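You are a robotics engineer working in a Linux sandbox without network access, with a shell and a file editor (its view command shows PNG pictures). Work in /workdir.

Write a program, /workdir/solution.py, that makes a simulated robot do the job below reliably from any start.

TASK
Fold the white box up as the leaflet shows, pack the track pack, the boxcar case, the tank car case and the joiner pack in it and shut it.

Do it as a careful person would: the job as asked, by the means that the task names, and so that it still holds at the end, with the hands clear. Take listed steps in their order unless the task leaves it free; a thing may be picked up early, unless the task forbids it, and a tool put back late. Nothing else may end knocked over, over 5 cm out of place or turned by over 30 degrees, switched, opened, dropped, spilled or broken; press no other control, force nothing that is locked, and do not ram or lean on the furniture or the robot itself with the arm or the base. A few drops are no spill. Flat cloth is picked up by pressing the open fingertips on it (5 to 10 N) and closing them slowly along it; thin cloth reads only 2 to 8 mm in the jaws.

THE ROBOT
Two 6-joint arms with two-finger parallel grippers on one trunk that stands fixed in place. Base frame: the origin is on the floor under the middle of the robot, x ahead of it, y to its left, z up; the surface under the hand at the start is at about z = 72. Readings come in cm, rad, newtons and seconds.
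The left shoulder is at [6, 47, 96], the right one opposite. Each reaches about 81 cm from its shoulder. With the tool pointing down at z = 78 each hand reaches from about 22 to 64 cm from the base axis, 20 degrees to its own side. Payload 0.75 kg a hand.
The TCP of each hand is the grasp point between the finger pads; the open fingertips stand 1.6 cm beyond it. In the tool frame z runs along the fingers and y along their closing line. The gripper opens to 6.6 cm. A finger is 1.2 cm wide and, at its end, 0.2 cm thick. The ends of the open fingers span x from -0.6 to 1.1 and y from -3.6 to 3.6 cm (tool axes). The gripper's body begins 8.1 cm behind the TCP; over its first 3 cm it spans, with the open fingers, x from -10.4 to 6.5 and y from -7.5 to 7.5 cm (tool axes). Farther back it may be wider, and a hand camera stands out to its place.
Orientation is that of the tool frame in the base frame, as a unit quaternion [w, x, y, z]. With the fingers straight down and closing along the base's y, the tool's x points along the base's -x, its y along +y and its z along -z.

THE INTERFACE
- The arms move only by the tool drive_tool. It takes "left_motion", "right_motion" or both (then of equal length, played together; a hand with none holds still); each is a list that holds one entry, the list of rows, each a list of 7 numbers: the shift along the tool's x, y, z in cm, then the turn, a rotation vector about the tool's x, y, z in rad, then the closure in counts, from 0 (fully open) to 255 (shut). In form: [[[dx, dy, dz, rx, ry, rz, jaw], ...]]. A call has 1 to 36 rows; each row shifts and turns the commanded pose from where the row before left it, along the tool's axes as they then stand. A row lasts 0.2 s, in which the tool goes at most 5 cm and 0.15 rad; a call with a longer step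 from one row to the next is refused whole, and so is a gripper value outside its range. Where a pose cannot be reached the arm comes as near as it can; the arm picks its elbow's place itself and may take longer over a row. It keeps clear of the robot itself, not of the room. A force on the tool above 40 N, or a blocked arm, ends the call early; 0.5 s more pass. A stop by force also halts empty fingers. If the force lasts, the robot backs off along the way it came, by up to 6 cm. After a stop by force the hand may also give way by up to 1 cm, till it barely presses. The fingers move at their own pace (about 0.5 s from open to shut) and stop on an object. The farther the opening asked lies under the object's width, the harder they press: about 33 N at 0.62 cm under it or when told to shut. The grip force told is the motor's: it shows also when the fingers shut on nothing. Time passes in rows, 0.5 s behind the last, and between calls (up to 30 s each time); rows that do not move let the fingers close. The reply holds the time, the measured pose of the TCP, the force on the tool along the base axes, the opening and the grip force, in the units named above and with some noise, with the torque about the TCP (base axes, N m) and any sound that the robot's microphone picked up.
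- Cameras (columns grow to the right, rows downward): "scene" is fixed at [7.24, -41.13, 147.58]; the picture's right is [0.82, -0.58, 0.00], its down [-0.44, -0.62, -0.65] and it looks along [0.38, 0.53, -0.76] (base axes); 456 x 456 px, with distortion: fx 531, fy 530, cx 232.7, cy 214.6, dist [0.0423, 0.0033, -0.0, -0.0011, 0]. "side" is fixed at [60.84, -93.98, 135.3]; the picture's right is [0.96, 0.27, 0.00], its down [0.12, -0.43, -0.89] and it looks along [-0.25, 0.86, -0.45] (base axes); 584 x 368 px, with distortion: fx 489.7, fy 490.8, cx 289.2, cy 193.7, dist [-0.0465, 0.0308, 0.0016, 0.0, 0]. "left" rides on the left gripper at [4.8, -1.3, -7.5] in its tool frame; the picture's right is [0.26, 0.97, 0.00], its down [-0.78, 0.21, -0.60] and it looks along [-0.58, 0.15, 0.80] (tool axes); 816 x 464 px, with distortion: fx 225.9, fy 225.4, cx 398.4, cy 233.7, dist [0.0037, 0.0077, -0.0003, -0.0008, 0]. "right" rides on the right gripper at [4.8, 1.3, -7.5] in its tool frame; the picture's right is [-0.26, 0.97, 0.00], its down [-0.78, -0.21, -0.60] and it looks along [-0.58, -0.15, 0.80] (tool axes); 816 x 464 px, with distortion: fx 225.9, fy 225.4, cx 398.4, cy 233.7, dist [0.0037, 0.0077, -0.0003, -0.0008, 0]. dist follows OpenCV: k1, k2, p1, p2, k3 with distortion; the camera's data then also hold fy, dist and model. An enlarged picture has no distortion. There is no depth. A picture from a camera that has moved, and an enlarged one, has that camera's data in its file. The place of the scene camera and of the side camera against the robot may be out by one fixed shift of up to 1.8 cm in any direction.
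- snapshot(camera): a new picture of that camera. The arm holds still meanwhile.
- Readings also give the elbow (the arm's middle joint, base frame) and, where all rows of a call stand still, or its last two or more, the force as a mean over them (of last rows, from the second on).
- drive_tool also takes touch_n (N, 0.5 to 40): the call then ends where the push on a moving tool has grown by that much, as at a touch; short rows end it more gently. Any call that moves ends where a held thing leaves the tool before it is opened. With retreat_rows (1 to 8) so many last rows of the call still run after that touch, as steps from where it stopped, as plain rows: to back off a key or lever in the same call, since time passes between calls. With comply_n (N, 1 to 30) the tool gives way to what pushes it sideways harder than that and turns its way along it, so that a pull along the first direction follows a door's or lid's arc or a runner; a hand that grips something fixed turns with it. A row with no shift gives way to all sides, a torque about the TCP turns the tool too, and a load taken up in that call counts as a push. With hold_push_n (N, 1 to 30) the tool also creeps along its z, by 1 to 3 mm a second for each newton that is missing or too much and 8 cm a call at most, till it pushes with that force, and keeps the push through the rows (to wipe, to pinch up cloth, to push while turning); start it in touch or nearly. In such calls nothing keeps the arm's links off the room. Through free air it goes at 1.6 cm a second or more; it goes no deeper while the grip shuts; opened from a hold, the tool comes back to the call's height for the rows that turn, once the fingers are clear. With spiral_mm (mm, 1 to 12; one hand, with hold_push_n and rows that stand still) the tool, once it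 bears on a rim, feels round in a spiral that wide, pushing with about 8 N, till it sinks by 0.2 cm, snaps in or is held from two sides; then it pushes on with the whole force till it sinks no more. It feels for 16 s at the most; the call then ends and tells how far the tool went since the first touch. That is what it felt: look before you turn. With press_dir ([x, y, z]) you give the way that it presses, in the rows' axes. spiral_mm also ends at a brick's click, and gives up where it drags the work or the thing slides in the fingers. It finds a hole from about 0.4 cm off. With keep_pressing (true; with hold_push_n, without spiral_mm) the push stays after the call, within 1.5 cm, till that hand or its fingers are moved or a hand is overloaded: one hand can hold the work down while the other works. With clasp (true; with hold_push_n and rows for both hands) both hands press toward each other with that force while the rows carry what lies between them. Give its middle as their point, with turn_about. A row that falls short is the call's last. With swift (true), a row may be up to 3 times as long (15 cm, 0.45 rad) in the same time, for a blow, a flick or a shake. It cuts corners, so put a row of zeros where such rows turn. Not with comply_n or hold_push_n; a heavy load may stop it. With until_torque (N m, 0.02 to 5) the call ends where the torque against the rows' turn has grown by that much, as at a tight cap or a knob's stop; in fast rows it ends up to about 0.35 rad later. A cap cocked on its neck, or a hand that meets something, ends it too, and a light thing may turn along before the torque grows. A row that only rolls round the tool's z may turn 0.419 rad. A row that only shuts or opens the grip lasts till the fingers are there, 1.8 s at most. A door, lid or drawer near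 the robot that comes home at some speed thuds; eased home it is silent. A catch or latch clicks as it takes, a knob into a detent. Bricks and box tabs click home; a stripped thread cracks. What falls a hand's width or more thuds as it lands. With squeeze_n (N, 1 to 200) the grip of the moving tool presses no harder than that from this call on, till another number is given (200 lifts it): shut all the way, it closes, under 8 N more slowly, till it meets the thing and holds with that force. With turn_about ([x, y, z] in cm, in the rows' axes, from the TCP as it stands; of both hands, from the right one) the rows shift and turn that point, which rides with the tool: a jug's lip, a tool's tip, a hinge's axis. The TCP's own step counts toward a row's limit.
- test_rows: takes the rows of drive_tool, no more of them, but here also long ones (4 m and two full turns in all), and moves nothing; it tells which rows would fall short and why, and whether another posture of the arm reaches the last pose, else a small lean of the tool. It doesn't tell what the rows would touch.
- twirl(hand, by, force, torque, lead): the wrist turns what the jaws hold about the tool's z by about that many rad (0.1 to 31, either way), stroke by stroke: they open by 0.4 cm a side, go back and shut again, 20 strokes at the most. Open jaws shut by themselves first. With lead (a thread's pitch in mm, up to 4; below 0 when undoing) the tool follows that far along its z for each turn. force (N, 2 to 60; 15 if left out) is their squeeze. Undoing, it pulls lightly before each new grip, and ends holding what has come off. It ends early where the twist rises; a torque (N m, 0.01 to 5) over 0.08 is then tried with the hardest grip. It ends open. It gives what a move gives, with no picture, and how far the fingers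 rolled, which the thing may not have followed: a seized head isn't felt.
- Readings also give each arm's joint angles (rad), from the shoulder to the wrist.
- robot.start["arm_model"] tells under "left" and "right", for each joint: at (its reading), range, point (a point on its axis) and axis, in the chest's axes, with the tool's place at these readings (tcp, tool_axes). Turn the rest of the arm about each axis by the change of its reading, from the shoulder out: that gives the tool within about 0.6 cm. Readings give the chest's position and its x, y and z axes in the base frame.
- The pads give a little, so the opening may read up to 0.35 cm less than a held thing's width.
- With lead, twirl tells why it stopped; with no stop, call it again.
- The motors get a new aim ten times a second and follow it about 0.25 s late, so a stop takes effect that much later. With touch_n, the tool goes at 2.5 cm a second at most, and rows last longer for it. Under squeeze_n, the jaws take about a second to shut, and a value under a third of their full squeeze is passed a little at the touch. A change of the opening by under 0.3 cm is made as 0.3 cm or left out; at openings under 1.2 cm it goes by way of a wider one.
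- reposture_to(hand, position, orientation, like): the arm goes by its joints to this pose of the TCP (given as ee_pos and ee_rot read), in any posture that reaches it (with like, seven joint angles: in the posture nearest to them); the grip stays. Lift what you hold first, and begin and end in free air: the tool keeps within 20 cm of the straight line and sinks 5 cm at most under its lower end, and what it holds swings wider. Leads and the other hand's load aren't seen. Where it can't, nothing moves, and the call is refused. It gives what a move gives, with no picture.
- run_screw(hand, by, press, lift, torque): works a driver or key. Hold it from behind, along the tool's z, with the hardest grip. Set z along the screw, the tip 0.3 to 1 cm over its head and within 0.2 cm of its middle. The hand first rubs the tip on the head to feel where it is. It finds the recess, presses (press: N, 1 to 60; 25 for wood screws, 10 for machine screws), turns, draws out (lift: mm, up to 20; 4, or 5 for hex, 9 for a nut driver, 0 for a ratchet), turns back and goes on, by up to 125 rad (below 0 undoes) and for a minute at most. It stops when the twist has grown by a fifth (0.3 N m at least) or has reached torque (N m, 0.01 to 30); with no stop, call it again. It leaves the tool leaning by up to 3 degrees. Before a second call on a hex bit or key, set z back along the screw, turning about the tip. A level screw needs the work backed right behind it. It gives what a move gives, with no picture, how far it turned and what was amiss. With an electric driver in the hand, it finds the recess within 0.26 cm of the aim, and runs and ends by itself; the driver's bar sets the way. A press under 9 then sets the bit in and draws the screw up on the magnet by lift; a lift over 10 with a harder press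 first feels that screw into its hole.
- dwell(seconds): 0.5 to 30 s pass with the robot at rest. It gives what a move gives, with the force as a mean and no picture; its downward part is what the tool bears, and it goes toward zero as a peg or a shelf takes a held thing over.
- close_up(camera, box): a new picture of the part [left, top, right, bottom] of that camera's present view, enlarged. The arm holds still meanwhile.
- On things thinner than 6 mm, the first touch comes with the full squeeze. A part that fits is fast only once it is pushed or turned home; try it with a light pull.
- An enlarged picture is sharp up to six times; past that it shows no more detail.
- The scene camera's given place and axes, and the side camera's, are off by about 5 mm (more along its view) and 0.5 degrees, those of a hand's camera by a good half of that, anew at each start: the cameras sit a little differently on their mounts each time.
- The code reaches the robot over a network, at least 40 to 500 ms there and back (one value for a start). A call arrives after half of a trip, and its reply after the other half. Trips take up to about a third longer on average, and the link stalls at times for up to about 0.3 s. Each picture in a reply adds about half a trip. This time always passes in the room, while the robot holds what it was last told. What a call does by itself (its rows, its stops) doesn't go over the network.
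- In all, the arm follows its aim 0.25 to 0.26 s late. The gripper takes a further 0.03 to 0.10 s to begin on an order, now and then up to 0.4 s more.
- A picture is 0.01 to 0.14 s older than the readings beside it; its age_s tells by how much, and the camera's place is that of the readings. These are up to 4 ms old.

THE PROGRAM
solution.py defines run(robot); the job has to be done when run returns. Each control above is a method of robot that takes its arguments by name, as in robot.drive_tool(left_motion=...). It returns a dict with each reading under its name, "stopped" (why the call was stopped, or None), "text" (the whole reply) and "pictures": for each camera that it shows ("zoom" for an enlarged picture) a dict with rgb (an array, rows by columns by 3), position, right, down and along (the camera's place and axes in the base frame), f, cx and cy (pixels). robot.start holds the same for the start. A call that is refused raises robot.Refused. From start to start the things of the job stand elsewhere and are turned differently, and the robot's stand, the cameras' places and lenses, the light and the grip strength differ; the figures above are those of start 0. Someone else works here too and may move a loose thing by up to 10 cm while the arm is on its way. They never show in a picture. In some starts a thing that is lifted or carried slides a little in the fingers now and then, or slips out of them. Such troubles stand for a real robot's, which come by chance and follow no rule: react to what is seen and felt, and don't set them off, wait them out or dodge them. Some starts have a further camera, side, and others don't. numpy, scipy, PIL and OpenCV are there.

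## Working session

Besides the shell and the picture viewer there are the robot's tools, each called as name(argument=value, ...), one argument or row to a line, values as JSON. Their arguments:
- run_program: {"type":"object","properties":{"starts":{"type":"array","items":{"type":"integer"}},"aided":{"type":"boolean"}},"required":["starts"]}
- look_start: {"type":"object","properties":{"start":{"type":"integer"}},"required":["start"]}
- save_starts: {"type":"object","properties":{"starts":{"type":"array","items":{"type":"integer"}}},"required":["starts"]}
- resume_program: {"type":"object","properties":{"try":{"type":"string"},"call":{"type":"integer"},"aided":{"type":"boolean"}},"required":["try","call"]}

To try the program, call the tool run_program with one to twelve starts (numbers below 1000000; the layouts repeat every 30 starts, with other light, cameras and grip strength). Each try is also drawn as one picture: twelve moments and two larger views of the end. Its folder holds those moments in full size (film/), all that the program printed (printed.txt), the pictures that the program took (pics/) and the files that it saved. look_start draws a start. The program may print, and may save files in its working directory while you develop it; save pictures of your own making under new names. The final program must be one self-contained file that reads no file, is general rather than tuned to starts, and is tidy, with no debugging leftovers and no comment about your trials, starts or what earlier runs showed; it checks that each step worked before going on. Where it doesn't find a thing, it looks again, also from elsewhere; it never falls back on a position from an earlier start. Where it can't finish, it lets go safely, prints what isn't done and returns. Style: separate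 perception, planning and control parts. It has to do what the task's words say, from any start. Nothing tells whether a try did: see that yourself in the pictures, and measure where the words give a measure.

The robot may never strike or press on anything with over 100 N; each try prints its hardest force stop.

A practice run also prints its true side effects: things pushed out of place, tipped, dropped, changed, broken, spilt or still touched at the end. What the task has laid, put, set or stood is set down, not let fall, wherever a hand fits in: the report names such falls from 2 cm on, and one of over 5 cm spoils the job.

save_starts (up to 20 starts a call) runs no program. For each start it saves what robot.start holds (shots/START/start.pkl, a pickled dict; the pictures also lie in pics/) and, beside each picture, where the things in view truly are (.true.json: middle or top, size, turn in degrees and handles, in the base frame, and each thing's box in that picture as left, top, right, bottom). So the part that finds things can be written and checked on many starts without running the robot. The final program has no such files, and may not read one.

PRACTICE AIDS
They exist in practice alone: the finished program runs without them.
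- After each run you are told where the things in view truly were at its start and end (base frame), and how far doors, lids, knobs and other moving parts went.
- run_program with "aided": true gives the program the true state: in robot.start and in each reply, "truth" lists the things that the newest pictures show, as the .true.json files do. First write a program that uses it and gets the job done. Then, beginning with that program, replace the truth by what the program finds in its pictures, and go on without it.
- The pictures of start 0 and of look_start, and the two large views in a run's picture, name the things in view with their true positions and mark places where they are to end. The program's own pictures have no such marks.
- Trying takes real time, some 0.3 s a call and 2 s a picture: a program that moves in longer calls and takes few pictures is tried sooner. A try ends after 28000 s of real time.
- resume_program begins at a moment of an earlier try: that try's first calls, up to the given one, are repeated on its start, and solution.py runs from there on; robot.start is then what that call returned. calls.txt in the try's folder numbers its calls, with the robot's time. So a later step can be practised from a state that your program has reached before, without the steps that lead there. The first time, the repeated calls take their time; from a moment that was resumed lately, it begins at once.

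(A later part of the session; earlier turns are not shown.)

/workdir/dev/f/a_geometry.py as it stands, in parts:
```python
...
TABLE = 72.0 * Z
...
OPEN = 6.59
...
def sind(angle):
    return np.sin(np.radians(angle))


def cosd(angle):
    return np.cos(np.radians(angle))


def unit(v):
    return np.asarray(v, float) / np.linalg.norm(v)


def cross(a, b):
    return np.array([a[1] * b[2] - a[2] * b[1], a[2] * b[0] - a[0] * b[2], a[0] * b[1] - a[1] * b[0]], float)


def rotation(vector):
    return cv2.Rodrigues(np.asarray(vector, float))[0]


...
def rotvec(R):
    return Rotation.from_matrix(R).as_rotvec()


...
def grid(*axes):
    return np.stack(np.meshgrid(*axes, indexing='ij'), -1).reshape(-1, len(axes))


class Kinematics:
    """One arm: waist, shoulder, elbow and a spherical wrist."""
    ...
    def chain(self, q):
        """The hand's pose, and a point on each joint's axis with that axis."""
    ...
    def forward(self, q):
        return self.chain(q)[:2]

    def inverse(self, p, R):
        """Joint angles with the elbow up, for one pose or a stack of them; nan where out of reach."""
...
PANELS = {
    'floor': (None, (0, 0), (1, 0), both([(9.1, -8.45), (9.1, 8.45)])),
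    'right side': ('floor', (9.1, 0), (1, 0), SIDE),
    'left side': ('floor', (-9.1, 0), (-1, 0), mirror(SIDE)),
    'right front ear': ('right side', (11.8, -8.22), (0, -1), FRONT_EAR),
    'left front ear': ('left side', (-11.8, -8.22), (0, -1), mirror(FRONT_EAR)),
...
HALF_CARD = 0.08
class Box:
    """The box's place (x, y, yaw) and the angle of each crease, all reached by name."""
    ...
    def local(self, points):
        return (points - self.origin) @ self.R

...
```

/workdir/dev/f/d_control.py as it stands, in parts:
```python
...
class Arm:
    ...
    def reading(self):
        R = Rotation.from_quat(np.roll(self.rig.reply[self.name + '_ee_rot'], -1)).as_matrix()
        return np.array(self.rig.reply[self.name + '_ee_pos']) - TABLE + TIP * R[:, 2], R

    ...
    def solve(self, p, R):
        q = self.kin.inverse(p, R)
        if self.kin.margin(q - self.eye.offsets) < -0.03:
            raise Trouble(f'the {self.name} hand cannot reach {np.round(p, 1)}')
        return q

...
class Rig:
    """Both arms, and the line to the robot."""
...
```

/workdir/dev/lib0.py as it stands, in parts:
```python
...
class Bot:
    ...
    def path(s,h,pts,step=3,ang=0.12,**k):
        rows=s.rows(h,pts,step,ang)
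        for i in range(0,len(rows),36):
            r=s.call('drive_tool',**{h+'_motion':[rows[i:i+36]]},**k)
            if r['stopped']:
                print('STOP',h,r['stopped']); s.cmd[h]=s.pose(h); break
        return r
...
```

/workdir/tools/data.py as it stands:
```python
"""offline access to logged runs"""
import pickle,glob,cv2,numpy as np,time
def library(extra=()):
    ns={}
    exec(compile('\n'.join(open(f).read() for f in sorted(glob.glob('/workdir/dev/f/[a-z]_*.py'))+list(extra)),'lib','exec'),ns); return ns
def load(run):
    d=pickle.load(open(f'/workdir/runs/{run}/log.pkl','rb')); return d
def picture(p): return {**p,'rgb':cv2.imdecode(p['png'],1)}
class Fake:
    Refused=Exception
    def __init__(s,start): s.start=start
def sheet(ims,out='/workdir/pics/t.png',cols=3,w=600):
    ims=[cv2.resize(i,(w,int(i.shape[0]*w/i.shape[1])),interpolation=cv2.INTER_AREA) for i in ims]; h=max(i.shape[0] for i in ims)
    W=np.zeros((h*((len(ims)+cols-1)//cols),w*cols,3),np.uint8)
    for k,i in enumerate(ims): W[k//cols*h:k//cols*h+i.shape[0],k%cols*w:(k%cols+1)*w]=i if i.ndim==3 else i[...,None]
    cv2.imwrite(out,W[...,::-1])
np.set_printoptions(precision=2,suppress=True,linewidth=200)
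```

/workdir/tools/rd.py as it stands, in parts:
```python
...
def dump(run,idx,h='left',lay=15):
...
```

View /workdir/pics/t.png

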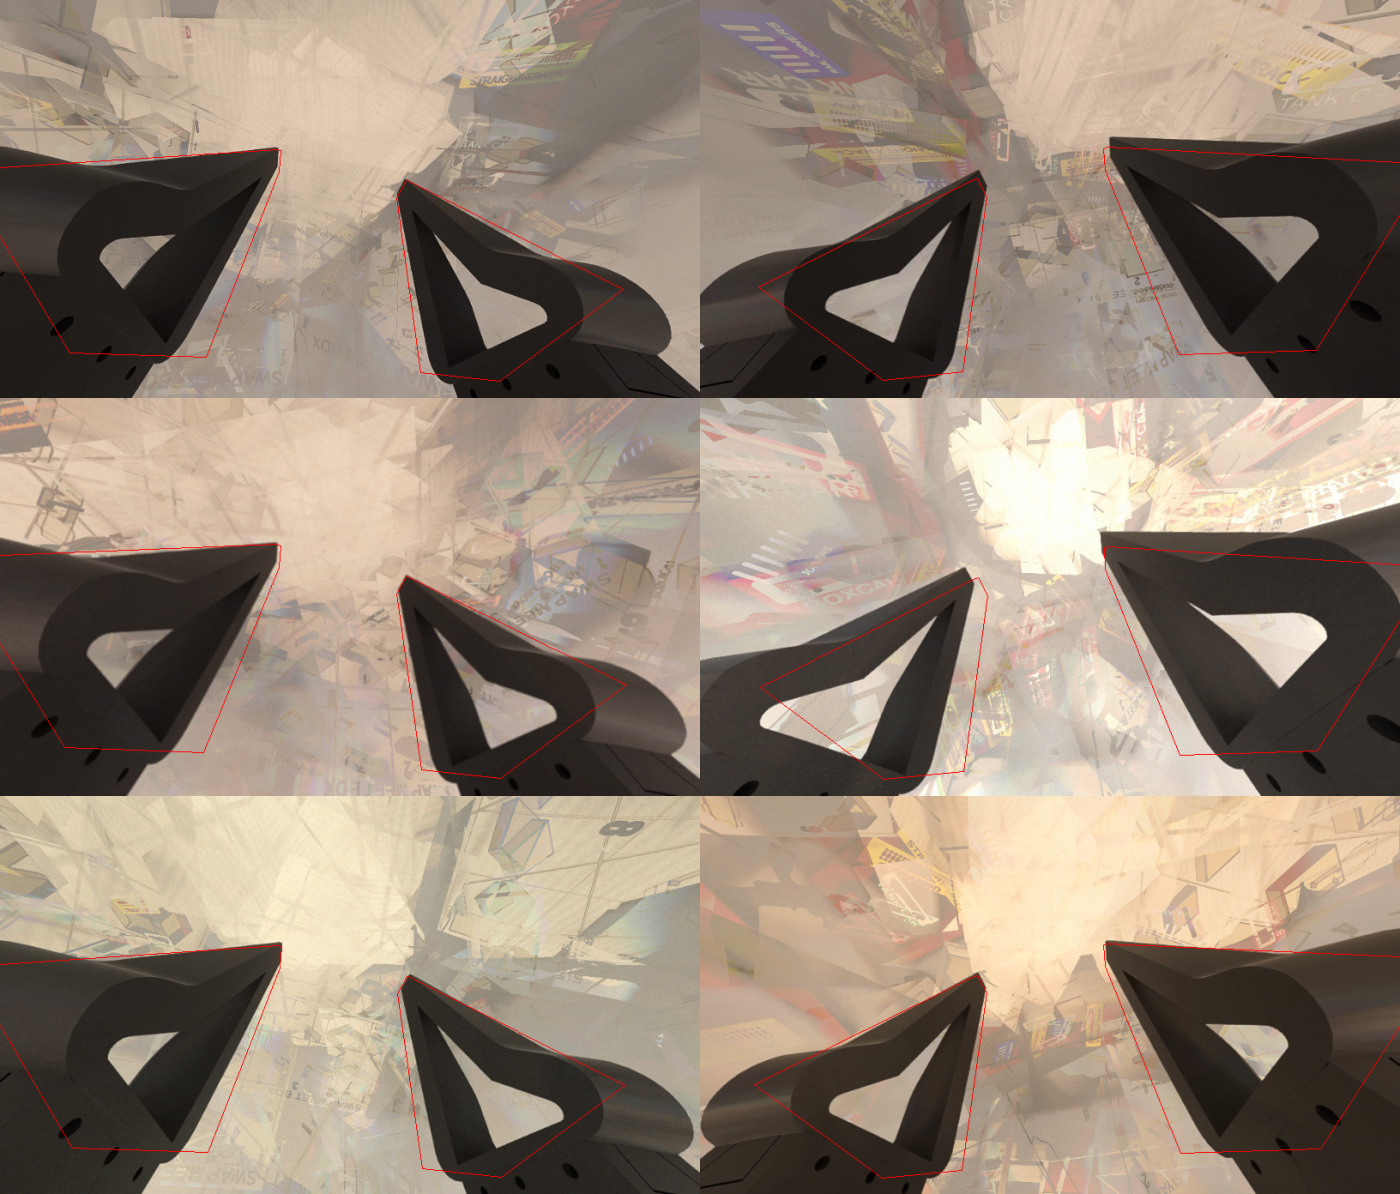

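```bash
cd /workdir; cat > dev/f/b_perception.py <<'E'
# ======================================================================================================================
# Perception
# ======================================================================================================================

FINGER = np.array([(0.6, 0, 0), (-0.6, 0, 0), (0.6, 0.25, 0), (-0.6, 0.25, 0), (2.6, 0, -7.2), (-2.6, 0, -7.2),
                   (-3, 0, -9.5), (2.2, 3.0, -6.0), (1.5, 6, -7.2), (-2.6, 8, -9)])
EYE_SPREAD = np.r_[np.radians([2, 2, 2, 3, 3, 3]), 0.25, 0.25, 0.25, np.radians([0.4, 0.4, 0.4])]
PLACE = ('x', 'y', 'yaw')


class Eye:
    """A hand camera, with what is learnt about its arm: six joint offsets and six values for the camera's mount."""

    def __init__(self, kin, picture, p, R):
        self.kin, self.values = kin, np.zeros(12)
        position, axes = self.told(picture)
        self.mount = R.T @ (position - p), R.T @ axes

    @staticmethod
    def told(picture):
        axes = np.stack([picture['right'], picture['down'], picture['along']], 1)
        return picture['position'] - TABLE, Rotation.from_matrix(axes).as_matrix()

    @property
    def offsets(self):
        return self.values[:6]

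    def readings(self, picture):
        """The joint readings at which a picture was taken."""
        position, axes = self.told(picture)
        R = axes @ self.mount[1].T
        return self.kin.inverse(position - R @ self.mount[0], R)

    def seat(self, values):
        return self.mount[0] + values[6:9], rotation(values[9:]) @ self.mount[1]

    def camera(self, readings, values):
        (p, R), (position, axes) = self.kin.forward(readings + values[:6]), self.seat(values)
        return p + R @ position, R @ axes


class View:
    """One picture of a hand camera: its log brightness, its warmth of colour and where the fingers hide it."""

    def __init__(self, picture, eye, width):
        self.picture, self.eye, self.readings = picture, eye, eye.readings(picture)
        self.rgb = cv2.GaussianBlur(picture['rgb'].astype(np.float32), (0, 0), 0.8)
        self.light = np.log(self.rgb.mean(2) + 5)
        self.warmth = cv2.GaussianBlur(np.log((self.rgb[..., 0] + 15) / (self.rgb[..., 2] + 15)), (0, 0), 1.0)
        self.broad = cv2.GaussianBlur(self.light, (0, 0), 2.0)
        hidden = np.zeros(self.light.shape, np.uint8)
        for side in (1, -1):
            pixels = self.project((FINGER + [0, width / 2, 0]) * [1, side, 1], eye.seat(eye.values))
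            cv2.fillConvexPoly(hidden, cv2.convexHull(pixels.clip(-3000, 3000).astype(np.int32)), 1)
        self.fingers = cv2.dilate(hidden, np.ones((13, 13), np.uint8)) > 0
        self.free = ~self.fingers & (cv2.erode(self.light, np.ones((3, 3), np.uint8)) > np.log(50))
        self.free[[0, -1]] = self.free[:, [0, -1]] = False
        self.shake = np.zeros(6)

    def camera(self, values=None, shake=None):
        position, axes = self.eye.camera(self.readings, self.eye.values if values is None else values)
        shake = self.shake if shake is None else shake
        return position + shake[:3], rotation(shake[3:]) @ axes

    def project(self, points, camera):
        d, lens = (points - camera[0]) @ camera[1], self.picture
        depth = np.maximum(d[..., 2], 0.01)
        x, y = np.clip(d[..., 0] / depth, -9, 9), np.clip(d[..., 1] / depth, -9, 9)
        k1, k2, p1, p2, k3 = lens.get('dist', np.zeros(5))
        r2 = np.minimum(x * x + y * y, 6)
        gain = 1 + r2 * (k1 + r2 * (k2 + r2 * k3))
        return np.stack([lens['cx'] + lens['f'] * (x * gain + 2 * p1 * x * y + p2 * (r2 + 2 * x * x)),
                         lens['cy'] + lens.get('fy', lens['f']) * (y * gain + p1 * (r2 + 2 * y * y) + 2 * p2 * x * y)], -1)

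    @staticmethod
    def pick(image, pixels):
        """The image's values at the nearest pixels."""
        height, width = image.shape[:2]
        return image[(pixels[..., 1] + 0.5).clip(0, height - 1).astype(int), (pixels[..., 0] + 0.5).clip(0, width - 1).astype(int)]

    @staticmethod
    def blend(image, pixels):
        """The image's values between pixels, for a two-dimensional array of them."""
        return cv2.remap(image, pixels.astype(np.float32), None, cv2.INTER_LINEAR, borderMode=cv2.BORDER_REPLICATE)


def border_samples(spacing=0.6):
    """Points along every panel's border: the panel's number, the point and the way out of the panel."""
    samples = []
    for number, (_, _, _, outline) in enumerate(PANELS.values()):
        corners = np.c_[outline, np.zeros(len(outline))]
        sense = np.sign(np.cross(corners, np.roll(corners, -1, 0))[:, 2].sum())
        for a, b in zip(corners, np.roll(corners, -1, 0)):
            count = int(np.linalg.norm(b - a) / spacing)
            samples += [(number, a + (b - a) * (i + 0.5) / count, sense * cross(unit(b - a), Z)) for i in range(count)]
    return [np.array(column) for column in zip(*samples)]


def panel_map():
    """The flat blank as a raster of panel numbers, 20 cells to the cm, with its origin in the middle."""
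    cells = np.full((1600, 1600), 255, np.uint8)
    for number, (_, _, _, outline) in enumerate(PANELS.values()):
        cv2.fillPoly(cells, [np.round(np.array(outline) * 20 + 800).astype(np.int32)], number)
    return cells


BORDER_PANEL, BORDER_POINT, BORDER_OUT = border_samples()
PANEL_MAP = panel_map()


def frames(box):
    return [np.array(column) for column in zip(*map(box.frame, PANELS))]


def cast(box, origin, points):
    """For each panel and each ray from `origin` through a point: how far beyond that point they meet, or inf."""
    R, t = frames(box)
    start, end = np.einsum('ki,kij->kj', origin - t, R)[:, None], (points - t[:, None]) @ R
    share = start[..., 2] / (start[..., 2] - end[..., 2] + 1e-9)
    met = View.pick(PANEL_MAP, (start + share[..., None] * (end - start))[..., :2] * 20 + 800)
    hit = (met == np.arange(len(PANELS))[:, None]) & (share > 0)
    return np.where(hit, (share - 1) * np.linalg.norm(points - origin, axis=1), np.inf)


class Edges:
    """The points of the box's borders that should show as edges in a view.

    `sign` is 1 where the card should be lighter than what lies beyond it, -1 where darker and 0 where that is open.
    """

    def __init__(self, box, view):
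        camera = view.camera()
        R, t = frames(box)
        face = np.sign(((camera[0] - t) * R[..., 2]).sum(1))
        normals = R[..., 2] * face[:, None]
        self.panel, self.local = BORDER_PANEL, BORDER_POINT + 0.6 * HALF_CARD * face[BORDER_PANEL, None] * Z
        points, out = self.points(box), np.einsum('nij,nj->ni', R[BORDER_PANEL], BORDER_OUT)
        sight = points - camera[0]
        facing = -(normals[self.panel] * sight).sum(1) / np.linalg.norm(sight, axis=1)
        keep = view.pick(view.free, view.project(points, camera)) & (facing > 0.12) & (points[:, 2] > -0.3)
        self.panel, self.local, points, out = self.panel[keep], self.local[keep], points[keep], out[keep]
        behind = cast(box, camera[0], points + 0.45 * out)
        other, alone = behind.argmin(0), np.isinf(behind.min(0))
        keep = (cast(box, camera[0], points - 0.2 * out).min(0) > -0.45)
        keep &= alone | ((normals[self.panel] * normals[other]).sum(1) < cosd(30))
        step = normals[self.panel, 2] - np.where(alone, 0.1, normals[other, 2])
        self.sign = (np.sign(step) * (np.abs(step) > 0.45))[keep]
        self.panel, self.local, self.alone, self.out = self.panel[keep], self.local[keep], alone[keep], out[keep]
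        points, self.view = points[keep], view
        self.pixels = view.project(points, camera)
        along = view.project(points + 0.05 * np.cross(self.out, normals[self.panel]), camera) - self.pixels
        across = along[:, ::-1] * [1, -1] / np.linalg.norm(along, axis=1)[:, None]
        self.across = across * np.sign(((view.project(points + 0.05 * self.out, camera) - self.pixels) * across).sum(1))[:, None]
        self.weight = np.minimum(np.linalg.norm(along, axis=1) * 3, 1.0)

    def points(self, box):
        R, t = frames(box)
        return t[self.panel] + np.einsum('nij,nj->ni', R[self.panel], self.local)

    def match(self, reach):
        """Looks up to `reach` pixels to either side of each point for the edge; sets `found` and `targets`."""
        offsets = np.arange(-reach - 2, reach + 2.1, 0.5)
        lines = self.pixels[:, None] + offsets[:, None] * self.across[:, None]
        self.found, self.targets = np.zeros(len(lines), bool), self.pixels
        if not len(lines):
            return self
        light, free = self.view.blend(self.view.light, lines), self.view.pick(self.view.free, lines)
        drop = light[:, :-4] - light[:, 4:]
        strength = np.where(self.sign[:, None] == 0, np.abs(drop), self.sign[:, None] * drop) * free[:, :-4] * free[:, 4:]
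        offsets = offsets[2:-2]
        peaks = (strength[:, 1:-1] >= strength[:, :-2]) & (strength[:, 1:-1] > strength[:, 2:])
        merit = np.minimum(strength[:, 1:-1], 0.3) * peaks / (1 + (offsets[1:-1] / reach) ** 2)
        rows, best = np.arange(len(lines)), merit.argmax(1) + 1
        a, b, c = (strength[rows, best + k] for k in (-1, 0, 1))
        self.found = merit.max(1) > 0.06
        self.targets = self.pixels + (offsets[best] + 0.25 * (a - c) / np.minimum(a - 2 * b + c, -1e-6))[:, None] * self.across
        return self

    def errors(self, box, camera):
        return ((self.view.project(self.points(box), camera) - self.targets) * self.across).sum(1)[self.found]

    def agreeing(self):
        return self.found & (np.abs(((self.targets - self.pixels) * self.across).sum(1)) < 1.5)


def descend(errors, start, prior, spread, scale, rounds=3):
    """Robust least squares: makes the errors (pixels) small, with the values held to `prior` by their `spread`."""
    x = np.array(start, float)
    e = errors(x)
    J = np.stack([(errors(x + d) - e) * 1000 for d in np.diag(spread) / 1000], 1)
    away = begin = (x - prior) / spread
    for _ in range(2 * rounds):
        weights = 0.3 / (1 + ((e + J @ (away - begin)) / scale) ** 2)
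        away = np.linalg.solve(J.T * weights @ J + np.eye(len(x)), J.T * weights @ (J @ begin - e))
    return prior + away * spread


def place_scores(box, view, places, width):
    """How well the box's outline, put at each of these places, parts lighter card from what is around it."""
    edges, camera = Edges(box, view), view.camera()
    return outline_scores(box, view, places, width)


def flat_outline():
    rim = View.pick(PANEL_MAP, (BORDER_POINT + 0.9 * BORDER_OUT)[:, :2] * 20 + 800) == 255
    return BORDER_POINT[rim][::2], BORDER_OUT[rim][::2]


def placed(points, places):
    """Points of the box's frame at each of many places."""
    c, s = cosd(places[:, 2:]), sind(places[:, 2:])
    return np.stack([places[:, :1] + c * points[:, 0] - s * points[:, 1], places[:, 1:2] + s * points[:, 0] + c * points[:, 1],
                     points[:, 2] + 0 * c], -1).astype(np.float32)


def contrast(view, inner, outer, places):
    """For each place, by how much the picture is lighter at the inner points than at the outer ones."""
    camera, scores = [part.astype(np.float32) for part in view.camera()], []
    light = np.where(view.free, view.broad, np.nan)
    for some in np.array_split(places, len(places) // 1000 + 1):
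        a, b = (view.pick(light, view.project(placed(points, some), camera)) for points in (inner, outer))
        scores.append(np.nansum(np.clip((a - b) / 0.3, -1, 1), 1))
    return np.concatenate(scores)


def align(box, view, reaches):
    """Shifts and turns one view until the box's edges fit; tells how many do, and their share of all."""
    spread = np.r_[1, 1, 1, 0.06, 0.06, 0.06]
    for reach in reaches:
        edges = Edges(box, view).match(reach)
        view.shake = descend(lambda x: edges.errors(box, view.camera(shake=x)), view.shake, np.zeros(6), spread, reach / 4)
    return Edges(box, view).match(3)


def find_blank(views):
    """The flat blank's rough place, and for each view that shows it the edges that were matched."""
    axes = np.arange(22, 64, 1.5), np.arange(-10, 52, 1.5), np.arange(-60, 61, 4.0)
    places, (points, out) = grid(*axes), flat_outline()
    scores = [contrast(view, points - out, points + out, places).reshape([len(a) for a in axes]) for view in views]
    total = sum(ndimage.maximum_filter(score, (7, 7, 5)) + ndimage.maximum_filter(score, 3) for score in scores)
    best = places[total.argmax()]
    near = (np.abs(places - best) <= [7.5, 7.5, 12]).all(1)
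    matches = []
    for view, score in zip(views, scores):
        edges = align(Box(*places[near][score.ravel()[near].argmax()]), view, (14, 10, 7, 5, 3, 3))
        view.shake = np.zeros(6)
        matches.append(edges)
    return Box(*best), matches


def calibrate(box, matches, eyes, rounds=3):
    """Fits the flat blank's place and both eyes' values to the matched edges."""
    def errors(x):
        blank, values = Box(*x[:3]), dict(zip(eyes, x[3:].reshape(-1, 12)))
        return np.concatenate([m.errors(blank, m.view.camera(values[m.view.eye])) for m in matches])

    x = np.r_[box.place, np.ravel([eye.values for eye in eyes])]
    spread = np.r_[10, 10, 20, np.tile(EYE_SPREAD, len(eyes))]
    for scale in (8, 3, 1, 0.7)[-rounds:]:
        x = descend(errors, x, np.r_[box.place, 0 * x[3:]], spread, scale)
    for eye, values in zip(eyes, x[3:].reshape(-1, 12)):
        eye.values = values
    return Box(*x[:3])


E
cat > dev/v2.py <<'E'
import sys; sys.path.insert(0,'/workdir/tools')
from data import *
L=library(); globals().update(L)
def draw(e,box=None):
    m=e.view.picture['rgb'].copy(); m[e.view.fingers]//=2
    for p,a,f in zip(e.pixels,e.agreeing(),e.found): cv2.circle(m,tuple(np.round(p).astype(int)),2,(0,200,0) if a else (255,0,0),-1)
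    return m
if __name__=='__main__':
  ims=[]
  for s in map(int,sys.argv[1:]):
    d=load(f'061_start{s}'); rig=Rig(Fake(d['start'])); eyes=[a.eye for a in rig.arms]
    V=lambda tag:[View(picture(p),getattr(rig,c).eye,OPEN) for l in d['log'] if l['tag']==tag for c,p in l['pics'].items()]
    t=[t for t in d['start']['truth'] if t['name']=='white box'][0]; true=np.r_[t['centre'][:2],t['yaw']]
    t0=time.time(); views=V('first'); box,M=find_blank(views); print(s,'rough',box.place-true,[(int(m.agreeing().sum()),len(m.found)) for m in M],'%.1fs'%(time.time()-t0)); ims+=[draw(m) for m in M]
    M=[m for m in M if m.agreeing().sum()>25 and m.agreeing().mean()>0.55]; box=calibrate(box,M,eyes,4); print('  first',box.place-true)
    out=[]
    for v in V('calib'):
        m=align(box,v,(14,10,6,4,3)); out.append((int(m.agreeing().sum()),len(m.found),round(np.degrees(np.linalg.norm(v.shake[3:])),1))); v.shake=np.zeros(6); views.append(v)
        if m.agreeing().sum()>25 and m.agreeing().mean()>0.55: M.append(m); box=calibrate(box,M,eyes,2)
    print('  ',out)
    for r in(4,2): M=[Edges(box,v).match(r) for v in views]; box=calibrate(box,M,eyes,1)
    print('  final',box.place-true,'rms',np.array([np.median(np.abs(m.errors(box,m.view.camera()))) for m in M]),'%.1fs'%(time.time()-t0))
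    for e in eyes: print('    ',np.degrees(e.values[:6]),e.values[6:9],np.degrees(e.values[9:]))
  sheet(ims[:12])
E
python3 dev/v2.py 0 11
```

```text
0 rough [-0.9 -0.2 -1. ] [(153, 153), (21, 53), (137, 137), (234, 234), (94, 94), (55, 55)] 3.0s
  first [ 0.49 -0.49 -0.23]
   [(129, 129, np.float64(0.1)), (197, 197, np.float64(0.6)), (147, 154, np.float64(0.6)), (168, 168, np.float64(0.2)), (126, 127, np.float64(0.3)), (142, 148, np.float64(0.2)), (172, 172, np.float64(0.3)), (222, 243, np.float64(0.4)), (120, 121, np.float64(0.5)), (111, 111, np.float64(0.5)), (61, 61, np.float64(0.6)), (61, 63, np.float64(0.2)), (144, 144, np.float64(0.2)), (262, 263, np.float64(0.1)), (119, 123, np.float64(0.3)), (184, 184, np.float64(0.3))]
  final [ 0.17 -0.18 -0.24] rms [0.42 0.06 0.32 0.18 0.94 0.12 0.5  0.28 0.4  0.15 0.17 0.45 0.41 0.44 0.25 0.32 0.31 0.22 0.15 0.12 0.25 0.31] 6.0s
     [ 0.55  0.42 -0.56 -1.4  -0.2  -0.86] [ 0.22  0.1  -0.09] [ 0.16 -0.   -0.02]
     [-1.11  0.08 -0.23  1.61  1.55 -1.74] [-0.18 -0.2   0.05] [-0.05 -0.43  0.  ]
11 rough [ 2.7  0.1 -4. ] [(154, 154), (16, 53), (102, 102), (224, 240), (112, 117), (0, 0)] 3.4s
  first [-0.55 -0.13  0.11]
   [(110, 111, np.float64(0.1)), (194, 196, np.float64(0.2)), (72, 72, np.float64(0.1)), (166, 188, np.float64(0.4)), (138, 138, np.float64(0.4)), (115, 115, np.float64(0.2)), (190, 191, np.float64(0.7)), (178, 179, np.float64(0.3)), (151, 195, np.float64(1.2)), (126, 128, np.float64(0.2)), (157, 182, np.float64(0.3)), (88, 88, np.float64(0.5)), (167, 208, np.float64(0.6)), (113, 113, np.float64(0.3)), (170, 194, np.float64(0.3)), (219, 263, np.float64(0.4))]
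  final [-0.43  0.03  0.32] rms [0.16 0.44 0.1  0.23 0.36  nan 0.28 0.15 0.27 0.18 0.1  0.12 0.37 0.21 0.49 0.26 0.33 0.4  0.35 0.25 0.23 0.28] 6.2s
     [-0.17  0.59 -0.46  0.22  1.73  1.16] [ 0.04  0.04 -0.03] [-0.09  0.01 -0.03]
     [ 0.18 -0.37  0.22 -0.51  1.32 -2.62] [-0.63  0.2   0.41] [-0.48 -0.12 -0.13]
numpy/_core/fromnumeric.py:3860: RuntimeWarning: Mean of empty slice.
  return _methods._mean(a, axis=axis, dtype=dtype,
numpy/_core/_methods.py:144: RuntimeWarning: invalid value encountered in scalar divide
  ret = ret.dtype.type(ret / rcount)
```

View /workdir/pics/t.png

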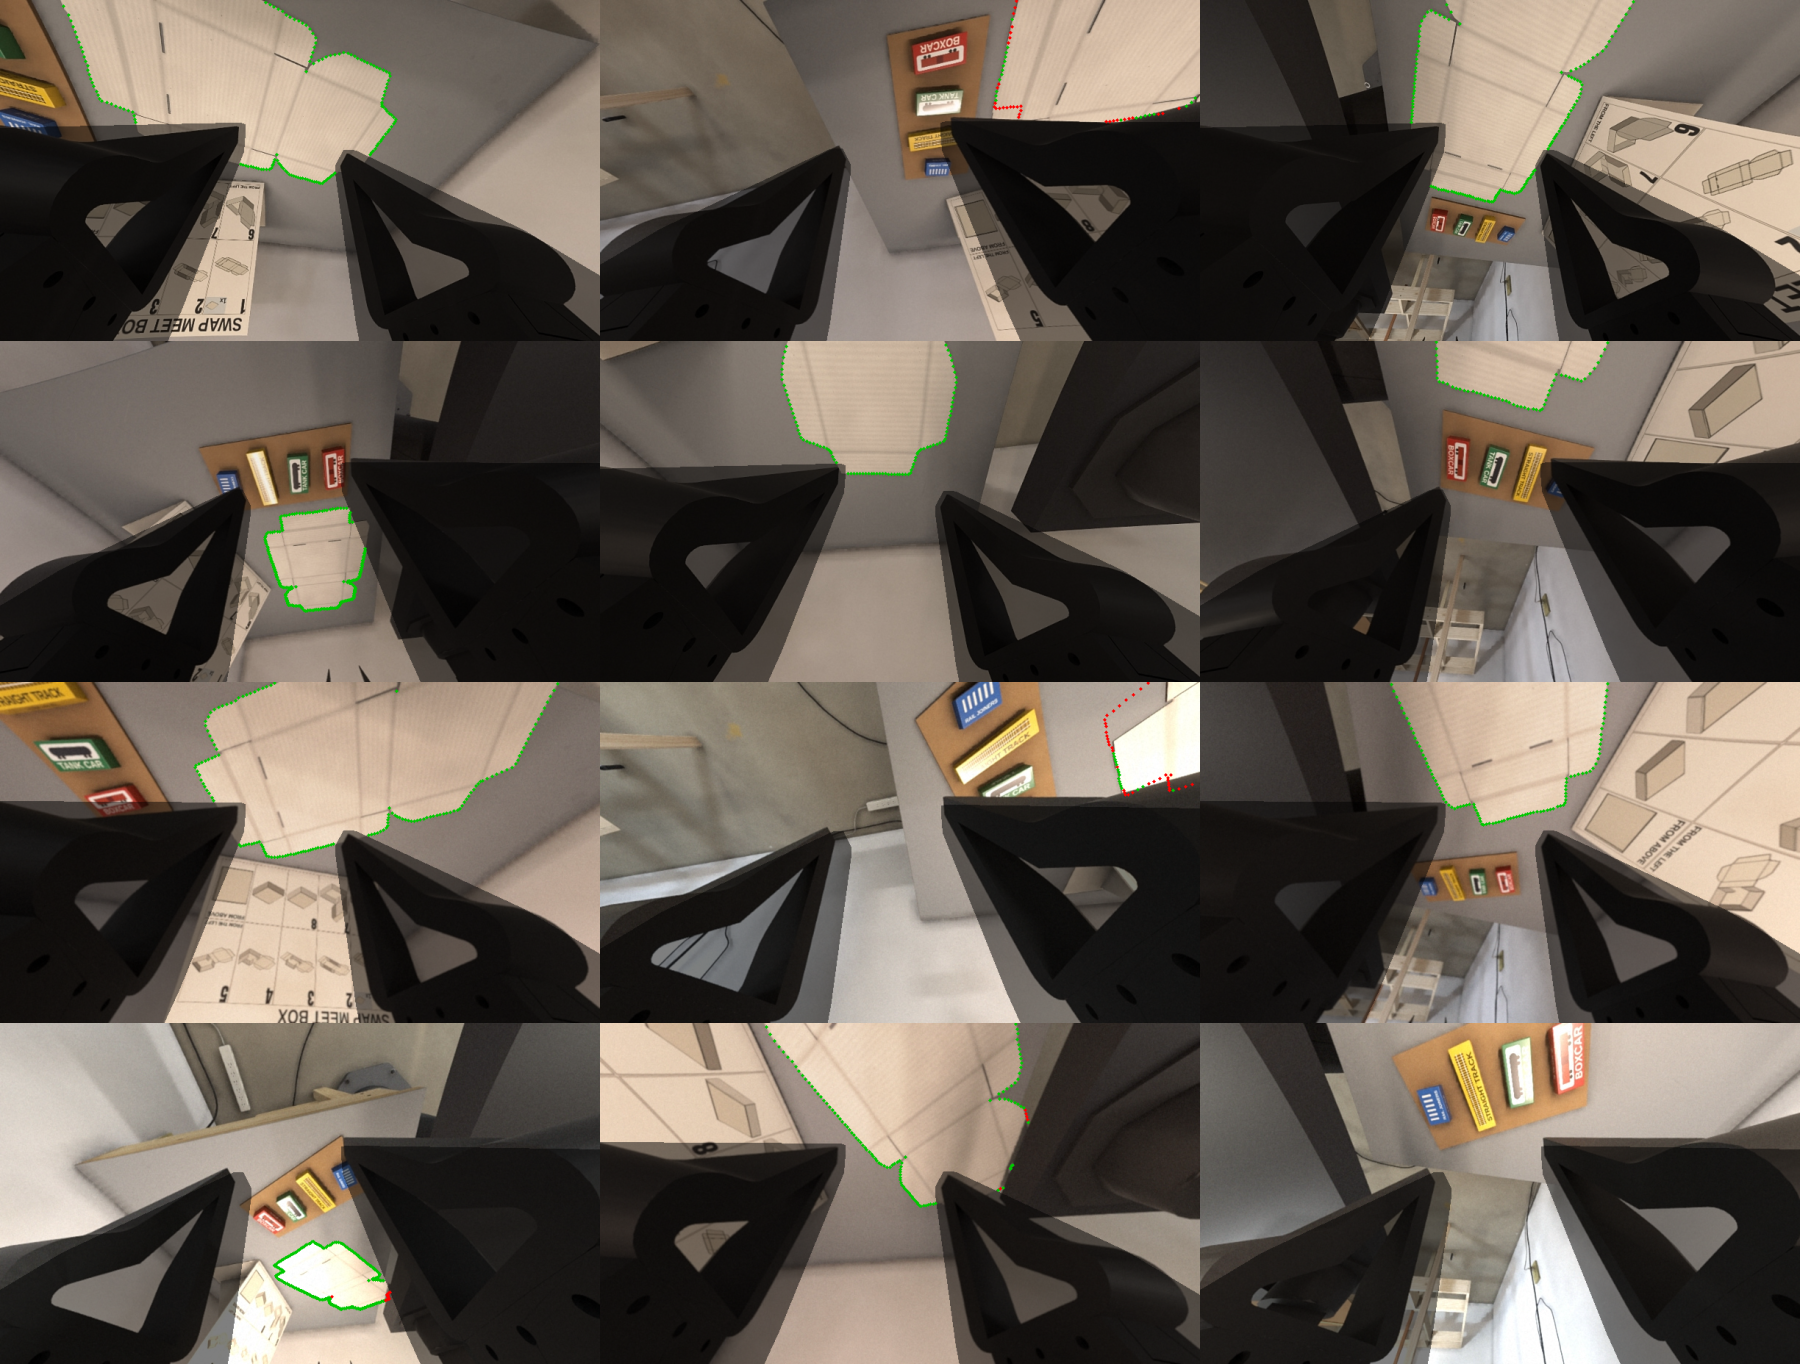

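```bash
cd /workdir; cat > dev/v3.py <<'E'
import sys; sys.path.insert(0,'/workdir/tools')
from data import *
L=library(); globals().update(L)
out={}
for s in(0,11,20,14,24,8,29,6):
    d=load(f'061_start{s}'); rig=Rig(Fake(d['start'])); eyes=[a.eye for a in rig.arms]
    views=[];last=None;prev={}
    for l in d['log']:
        if 't' in l['reply']:
            last=l
        for c,p in l['pics'].items():
            v=View(picture(p),getattr(rig,c).eye,OPEN); v.tag=l['tag']; v.arm=c; v.before=np.array(last['reply'][c+'_joint angles'])[Kinematics.JOINTS]; v.age=p['age_s']; views.append(v)
    t=[t for t in d['start']['truth'] if t['name']=='white box'][0]; true=np.r_[t['centre'][:2],t['yaw']]
    box,M=find_blank(views[:6]); M=[m for m in M if m.agreeing().sum()>25 and m.agreeing().mean()>0.55]; box=calibrate(box,M,eyes,4)
    for v in views[6:]:
        m=align(box,v,(14,10,6,4,3)); v.shake=np.zeros(6)
        if m.agreeing().sum()>25 and m.agreeing().mean()>0.55: M.append(m)
    box=calibrate(box,M,eyes,3)
    M=[]
    for v in views:
        m=align(box,v,(4,2,2)); r=np.median(np.abs(m.errors(box,v.camera()))) if m.found.any() else 9; v.shake=np.zeros(6)
        if m.agreeing().sum()>40: m.own=r; M.append(m); v.rgb=v.light=v.warmth=v.broad=v.free=v.fingers=None; v.picture={k:x for k,x in v.picture.items() if k not in('rgb','png')}
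    box=calibrate(box,M,eyes,2)
    print(s,box.place-true,'own %.2f'%np.median([m.own for m in M]),'all %.2f'%np.median([np.median(np.abs(m.errors(box,m.view.camera()))) for m in M]),'moved',np.abs([m.view.readings-m.view.before for m in M]).max(0)*1000)
    out[s]=dict(true=true,box=box.place,values=[e.values for e in eyes],M=[dict(arm=m.view.arm,readings=m.view.readings,before=m.view.before,pic=m.view.picture,P=m.points(Box())[m.found],T=m.targets[m.found],N=m.across[m.found]) for m in M],start=d['start'])
pickle.dump(out,open('dev/cal61.pkl','wb'))
E
python3 dev/v3.py 2>&1 | grep -v -i warn
```

```text
0 [ 0.15 -0.18 -0.22] own 0.12 all 0.30 moved [ 5.6   8.08 15.65  3.46  7.09  7.79]
11 [-0.45 -0.    0.29] own 0.10 all 0.26 moved [ 4.37  9.31 18.72  4.88 10.06  4.73]
20 [-0.11  0.15  0.05] own 0.11 all 0.25 moved [ 7.37 27.1  49.83  6.48 26.32 10.5 ]
14 [ 0.48 -0.29 -0.22] own 0.13 all 0.21 moved [8.94 7.67 8.81 6.54 6.08 9.65]
24 [ 0.98  0.27 -0.4 ] own 0.11 all 0.37 moved [ 4.38 13.4  26.2   4.86 11.69  6.93]
8 [ 0.26 -0.24 -0.5 ] own 0.14 all 0.30 moved [3.45 5.15 7.07 6.14 4.05 5.02]
29 [-0.34  0.41  0.32] own 0.12 all 0.23 moved [ 8.76 10.4  22.22  2.87 11.71  9.86]
6 [-0.31  0.33  0.37] own 0.10 all 0.21 moved [ 5.02  7.62 13.78  3.21  5.46  6.31]
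```

```bash
cd /workdir; cat > dev/v4.py <<'E'
import sys; sys.path.insert(0,'/workdir/tools')
from data import *
L=library(); globals().update(L)
D=pickle.load(open('dev/cal61.pkl','rb'))
for s in(20,24):
    d=D[s]; rig=Rig(Fake(d['start'])); print(d['start']['chest position'],d['start']['chest axes'],[ (a.kin.shoulder,a.kin.upper,a.kin.fore,a.kin.hand) for a in rig.arms])
    for m in d['M'][:12]:
        a=getattr(rig,m['arm']); p,R=a.kin.forward(m['readings']); p2,R2=a.kin.forward(m['before'])
        print(m['arm'][0],m['readings'],(m['readings']-m['before'])*1000,p-p2,np.degrees(rotvec(R@R2.T)))
l=load('061_start20')['log']
for x in l[:12]:
    r=x['reply']
    if 't' in r:
        rig.reply={**r}; a=rig.left; p,R=a.reading(); p2,R2=a.kin.forward(np.array(r['left_joint angles'])[Kinematics.JOINTS]); print(x['name'],r['t'],p-p2,np.degrees(rotvec(R@R2.T)),r['chest position'])
print(d['start']['arm_model']['left'])
E
python3 dev/v4.py
```

```text
[0.01, 0.0, 96.02] [[1.0, -0.0002, 0.0], [0.0002, 1.0, 0.0], [0.0, 0.0, 1.0]] [(array([ 6., 47., 24.]), np.float64(30.582839959689814), np.float64(30.006647596824273), np.float64(21.574255931072873)), (array([  6., -47.,  24.]), np.float64(30.587662545542766), np.float64(29.993716008524178), np.float64(21.575349809202343))]
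l [ 0.52 -0.    1.86 -0.    1.29  0.51] [-0.73 -1.29 -0.12  1.07 -0.56 -1.15] [ 0.02 -0.01  0.05] [-0.11 -0.07 -0.01]
r [ 0.73  0.18  1.62 -0.    1.34  0.73] [ 0.69 -0.1  -0.18 -0.91 -0.52  1.38] [0.01 0.02 0.01] [-0.01 -0.07 -0.03]
l [ 0.57  0.19  1.61 -0.    1.35 -1.  ] [ -0.79   6.97 -10.27   1.83   3.7   -2.02] [ 0.17 -0.12  0.02] [-0.07  0.08 -0.05]
r [ 0.64  0.24  1.54 -0.    1.36 -0.93] [ 2.11  1.12 -1.14  1.28 -2.18  1.05] [-0.01  0.14 -0.01] [ 0.13 -0.06  0.05]
l [ 0.15 -0.01  1.88 -0.01  1.28  1.37] [ 3.2  -1.77  2.82 -1.37  0.05  5.43] [-0.1  -0.07 -0.02] [0.08 0.05 0.1 ]
l [ 0.43  0.32  1.62 -0.    1.2  -0.04] [-1.28  0.68 -1.72  0.64  0.66 -2.97] [0.05 0.02 0.02] [-0.04 -0.01 -0.08]
l [ 1.08  0.34  1.71 -0.81  0.93 -2.62] [ 4.18  6.48 -6.79  1.73  4.6   1.12] [-0.09 -0.2  -0.11] [0.1  0.08 0.02]
l [ 1.18  0.26  2.15 -1.29  0.87  1.13] [-1.18 -1.85  0.19 -0.03 -1.69 -2.58] [ 0.03 -0.    0.05] [-0.02  0.02 -0.09]
l [-0.04 -0.43  2.3   0.06  0.93 -1.21] [-0.89  4.32 -4.12  2.15  3.03 -2.21] [ 0.06 -0.01  0.  ] [-0.08  0.18 -0.04]
l [-0.92  0.21  2.35  1.15  1.04 -2.44] [ 0.17  5.46 -3.93 -1.01  0.8   0.53] [ 0.04  0.05 -0.09] [-0.11  0.08 -0.06]
l [-0.56 -0.03  2.15  0.84  0.94  2.48] [ 7.37 -1.64 -2.48 -4.92 -1.25 10.5 ] [ 0.08 -0.17  0.08] [ 0.07  0.14 -0.06]
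l [0.41 0.79 0.55 0.   1.81 2.76] [  4.51  13.31 -26.35  -1.74  13.87   3.6 ] [ 0.03 -0.24  0.04] [ 0.11  0.01 -0.03]
[-0.01, 0.01, 96.01] [[1.0, 0.0, 0.0], [0.0, 1.0, 0.0], [0.0, 0.0, 1.0]] [(array([ 6., 47., 24.]), np.float64(30.584227961483673), np.float64(29.99892998091765), np.float64(21.575968061648478)), (array([  6., -47.,  24.]), np.float64(30.583847043823642), np.float64(30.000626660121615), np.float64(21.574631410867138))]
l [ 0.51 -0.01  1.86 -0.    1.28  0.51] [-0.3  -0.69  1.43 -0.81 -1.13 -0.22] [-0.    0.03 -0.02] [ 0.03 -0.04 -0.01]
r [0.73 0.18 1.63 0.   1.33 0.73] [ 0.24 -0.05  0.6  -1.09  1.64  2.11] [-0.03 -0.04 -0.02] [-0.13  0.05 -0.09]
l [ 0.58  0.19  1.61 -0.    1.34 -1.  ] [ 2.23  4.18 -7.39  0.95 -0.08  3.56] [ 0.12 -0.21  0.05] [-0.15 -0.13  0.09]
r [ 0.63  0.25  1.53  0.    1.37 -0.94] [-0.23  2.27 -3.66 -0.6   1.62  1.33] [0.07 0.02 0.01] [-0.04 -0.01 -0.08]
l [ 0.15 -0.02  1.87 -0.    1.29  1.37] [ 0.54 -4.84  7.32 -0.04 -0.06  1.37] [-0.22  0.01 -0.04] [0.02 0.14 0.05]
r [ 0.89  0.72  0.76 -0.    1.67  2.11] [  2.52   6.23 -10.17  -0.74   6.91   4.76] [-0.07  0.11 -0.03] [-0.16  0.07 -0.13]
l [0.5  0.3  1.75 0.33 0.87 0.04] [-0.33  1.62  0.18 -0.29 -1.03 -0.79] [ 0.02  0.02 -0.08] [ 0.05  0.01 -0.01]
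l [ 0.28  0.29  2.    0.99  0.73 -2.82] [ 3.4  -1.17 -0.72  1.21  0.83  5.83] [-0.05 -0.16  0.09] [-0.15  0.15  0.08]
l [-0.44 -0.12  2.4   0.84  1.04 -2.06] [ 0.91  1.28 -1.48  2.97  0.78  0.69] [ 0.07 -0.04  0.04] [-0.16 -0.03  0.06]
l [0.04 0.09 2.3  1.14 1.05 1.96] [ 4.06 -4.71  4.42  0.4   1.7   2.81] [-0.22 -0.14  0.07] [-0.09  0.15 -0.18]
l [ 1.01  0.42  2.04 -1.23  0.56  1.95] [ 1.53 -1.06  1.84 -4.86  0.12  6.93] [-0.04 -0.02  0.03] [-0.12 -0.1   0.01]
l [0.94 0.51 1.05 0.   1.59 2.75] [ 4.38 -2.78  3.49  2.12 -0.47  4.24] [-0.25 -0.1   0.03] [-0.06  0.11 -0.01]
reposture_to 1.0 [-0.02  0.02 -0.04] [0.13 0.05 0.11] [0.01, 0.0, 96.02]
reposture_to 2.0 [ 0.01 -0.01 -0.03] [-0.02  0.01  0.12] [0.01, 0.0, 96.02]
drive_tool 5.9 [0.02 0.   0.04] [-0.02 -0.07  0.03] [0.01, 0.0, 96.02]
drive_tool 11.8 [ 0.01 -0.01  0.02] [-0.03 -0.12 -0.04] [0.01, 0.0, 96.02]
drive_tool 18.6 [-0.04  0.05 -0.02] [-0.01  0.18  0.09] [0.01, 0.0, 96.02]
drive_tool 27.7 [-0.    0.04 -0.01] [0.16 0.01 0.08] [0.01, 0.0, 96.02]
{'at': [0.97686, 0.61924, 0.0, 0.95522, 0.00087, 1.59191, 0.96988], 'range': [[-3.05433, 3.05433], [-1.81514, 1.22173], [0.0, 0.0], [0.03491, 3.10669], [-3.05433, 3.05433], [-1.8326, 2.19911], [-3.05433, 3.05433]], 'point': [[6.0, 47.0, -4.81], [6.0, 47.0, 0.0], [6.0, 47.0, 0.0], [18.46, 28.55, 20.97], [29.65, 11.98, 20.9], [35.25, 3.69, 20.86], [35.1, 3.9, 10.39]], 'axis': [[0.0, 0.0, -1.0], [0.8287, 0.5597, 0.0], [0.0, 0.0, 0.0], [0.8287, 0.5597, 0.0], [-0.5597, 0.8287, 0.0037], [0.8287, 0.5597, -0.0009], [0.0146, -0.0201, 0.9997]], 'slides': [False, False, False, False, False, False, False], 'tcp': [34.97, 4.09, 0.89], 'tool_axes': [[-0.9999, 0.006, 0.0139], [0.0062, 0.9998, 0.02], [-0.0138, 0.0201, -0.9997]]}
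```

```bash
cd /workdir; cat > dev/v5.py <<'E'
import sys; sys.path.insert(0,'/workdir/tools')
from data import *
L=library(); globals().update(L)
D=pickle.load(open('dev/cal61.pkl','rb'))
def torque(kin,q):
    p,R,points,axes=kin.chain(q); upper,fore,hand=unit(points[2]-points[1]),unit(points[3]-points[2]),R[:,2]
    levers=np.array([0*hand,18*upper+6*fore+3*hand,11*fore+hand,7*hand,6*hand,0*hand]); return (np.cross(levers,-Z)*axes).sum(1)*1e-3
class V: project=View.project
def run(s,extra,tight=False):
    d=D[s]; rig=Rig(Fake(d['start'])); v=V()
    for m in d['M']: m['tq']=torque(getattr(rig,m['arm']).kin,m['readings'])
    SP=dict(sag=[0,1,1,1,1,0],base=[.5,.5,.5,.005,.005,0],f=[0.01,0,0,0,0,0],scale=[.02]*6,back=[0,.01,.01,.01,.01,0],cxy=[2,2,0,0,0,0],ecc=[.01]*6,ecc2=[.01]*6)
    n=12+6*len(extra); sp=np.r_[EYE_SPREAD,np.ravel([SP[e] for e in extra])]+1e-9
    def errors(x):
        B=Box(*x[:3]); out=[]
        for m in d['M']:
            y=x[3:].reshape(2,n)[int(m['arm']=='right')]; E=dict(zip(extra,y[12:].reshape(-1,6))); a=getattr(rig,m['arm']); q=m['readings']; z=np.zeros(6)
            c=a.eye.camera(q+E.get('sag',z)*m['tq']+E.get('scale',z)*(q-[.5,.2,1.6,0,1.2,0])+E.get('back',z)*np.tanh(m['tq']/.001)+E.get('ecc',z)*np.sin(q)+E.get('ecc2',z)*np.cos(q),y[:12])
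            if 'base' in E: T=rotation(E['base'][3:]); c=(a.kin.shoulder+E['base'][:3]+T@(c[0]-a.kin.shoulder),T@c[1])
            v.picture=dict(m['pic']); k=1+E.get('f',z)[0]; v.picture['f']*=k; v.picture['fy']*=k; v.picture['cx']+=E.get('cxy',z)[0]; v.picture['cy']+=E.get('cxy',z)[1]
            out.append(((v.project(B.origin+m['P']@B.R.T,c)-m['T'])*m['N']).sum(1))
        return np.concatenate(out)
    x=np.r_[d['box'],np.ravel([np.r_[e,np.zeros(n-12)] for e in d['values']])]; prior=np.r_[d['true'],np.zeros(2*n)]; spread=np.r_[[.03]*3 if tight else [9]*3,sp,sp]
    for k in range(2): x=descend(errors,x,prior,spread,0.7)
    return np.median(np.abs(errors(x))),x[:3]-d['true'],x[3:].reshape(2,n)[:,12:]
if __name__=='__main__':
  for extra in([],['sag'],['base'],['f','cxy'],['scale'],['back'],['ecc','ecc2']):
    R=[run(s,extra) for s in D]; print(extra,np.array([r[0] for r in R]),'box rms',np.sqrt(np.mean([r[1]**2 for r in R],0)))
    if extra: P=np.concatenate([r[2] for r in R]); print('    mean',np.round(P.mean(0),4).tolist(),'sd',np.round(P.std(0),4).tolist())
E
python3 dev/v5.py
```

```text
[] [0.29 0.25 0.25 0.22 0.36 0.32 0.24 0.2 ] box rms [0.46 0.26 0.32]
['sag'] [0.24 0.2  0.21 0.21 0.3  0.28 0.22 0.19] box rms [0.45 0.28 0.33]
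    mean [0.0, -0.0046, -0.0653, -0.2975, -0.1206, 0.0] sd [0.0, 0.1287, 0.3123, 0.3234, 0.6005, 0.0]
['base'] [0.22 0.16 0.18 0.19 0.21 0.22 0.17 0.17] box rms [0.43 0.26 0.31]
    mean [-0.0005, 0.0007, 0.1041, 0.0028, -0.0004, -0.0] sd [0.0457, 0.1369, 0.1457, 0.0022, 0.0043, 0.0]
['f', 'cxy'] [0.27 0.24 0.25 0.22 0.32 0.31 0.22 0.2 ] box rms [0.45 0.26 0.33]
    mean [-0.0008, 0.0, 0.0, 0.0, 0.0, 0.0, -0.2233, -0.5774, 0.0, 0.0, 0.0, 0.0] sd [0.0033, 0.0, 0.0, 0.0, 0.0, 0.0, 0.432, 0.5932, 0.0, 0.0, 0.0, 0.0]
['scale'] [0.23 0.19 0.2  0.21 0.29 0.26 0.21 0.18] box rms [0.38 0.31 0.32]
    mean [0.0025, 0.0043, 0.0029, -0.0002, 0.0024, 0.0002] sd [0.0033, 0.0046, 0.0032, 0.0016, 0.0028, 0.0004]
['back'] [0.24 0.22 0.23 0.21 0.33 0.28 0.22 0.2 ] box rms [0.46 0.28 0.34]
    mean [0.0, 0.0002, -0.0002, -0.0009, -0.0005, 0.0] sd [0.0, 0.0005, 0.0004, 0.0011, 0.0014, 0.0]
['ecc', 'ecc2'] [0.22 0.19 0.19 0.2  0.28 0.23 0.21 0.17] box rms [0.4  0.3  0.33]
    mean [0.0019, 0.004, -0.0, 0.0003, 0.0016, 0.0002, -0.0003, 0.0008, -0.0025, -0.0001, -0.0019, -0.0004] sd [0.0036, 0.0046, 0.0028, 0.0017, 0.0039, 0.0012, 0.0039, 0.0028, 0.0033, 0.0022, 0.0026, 0.0009]
```

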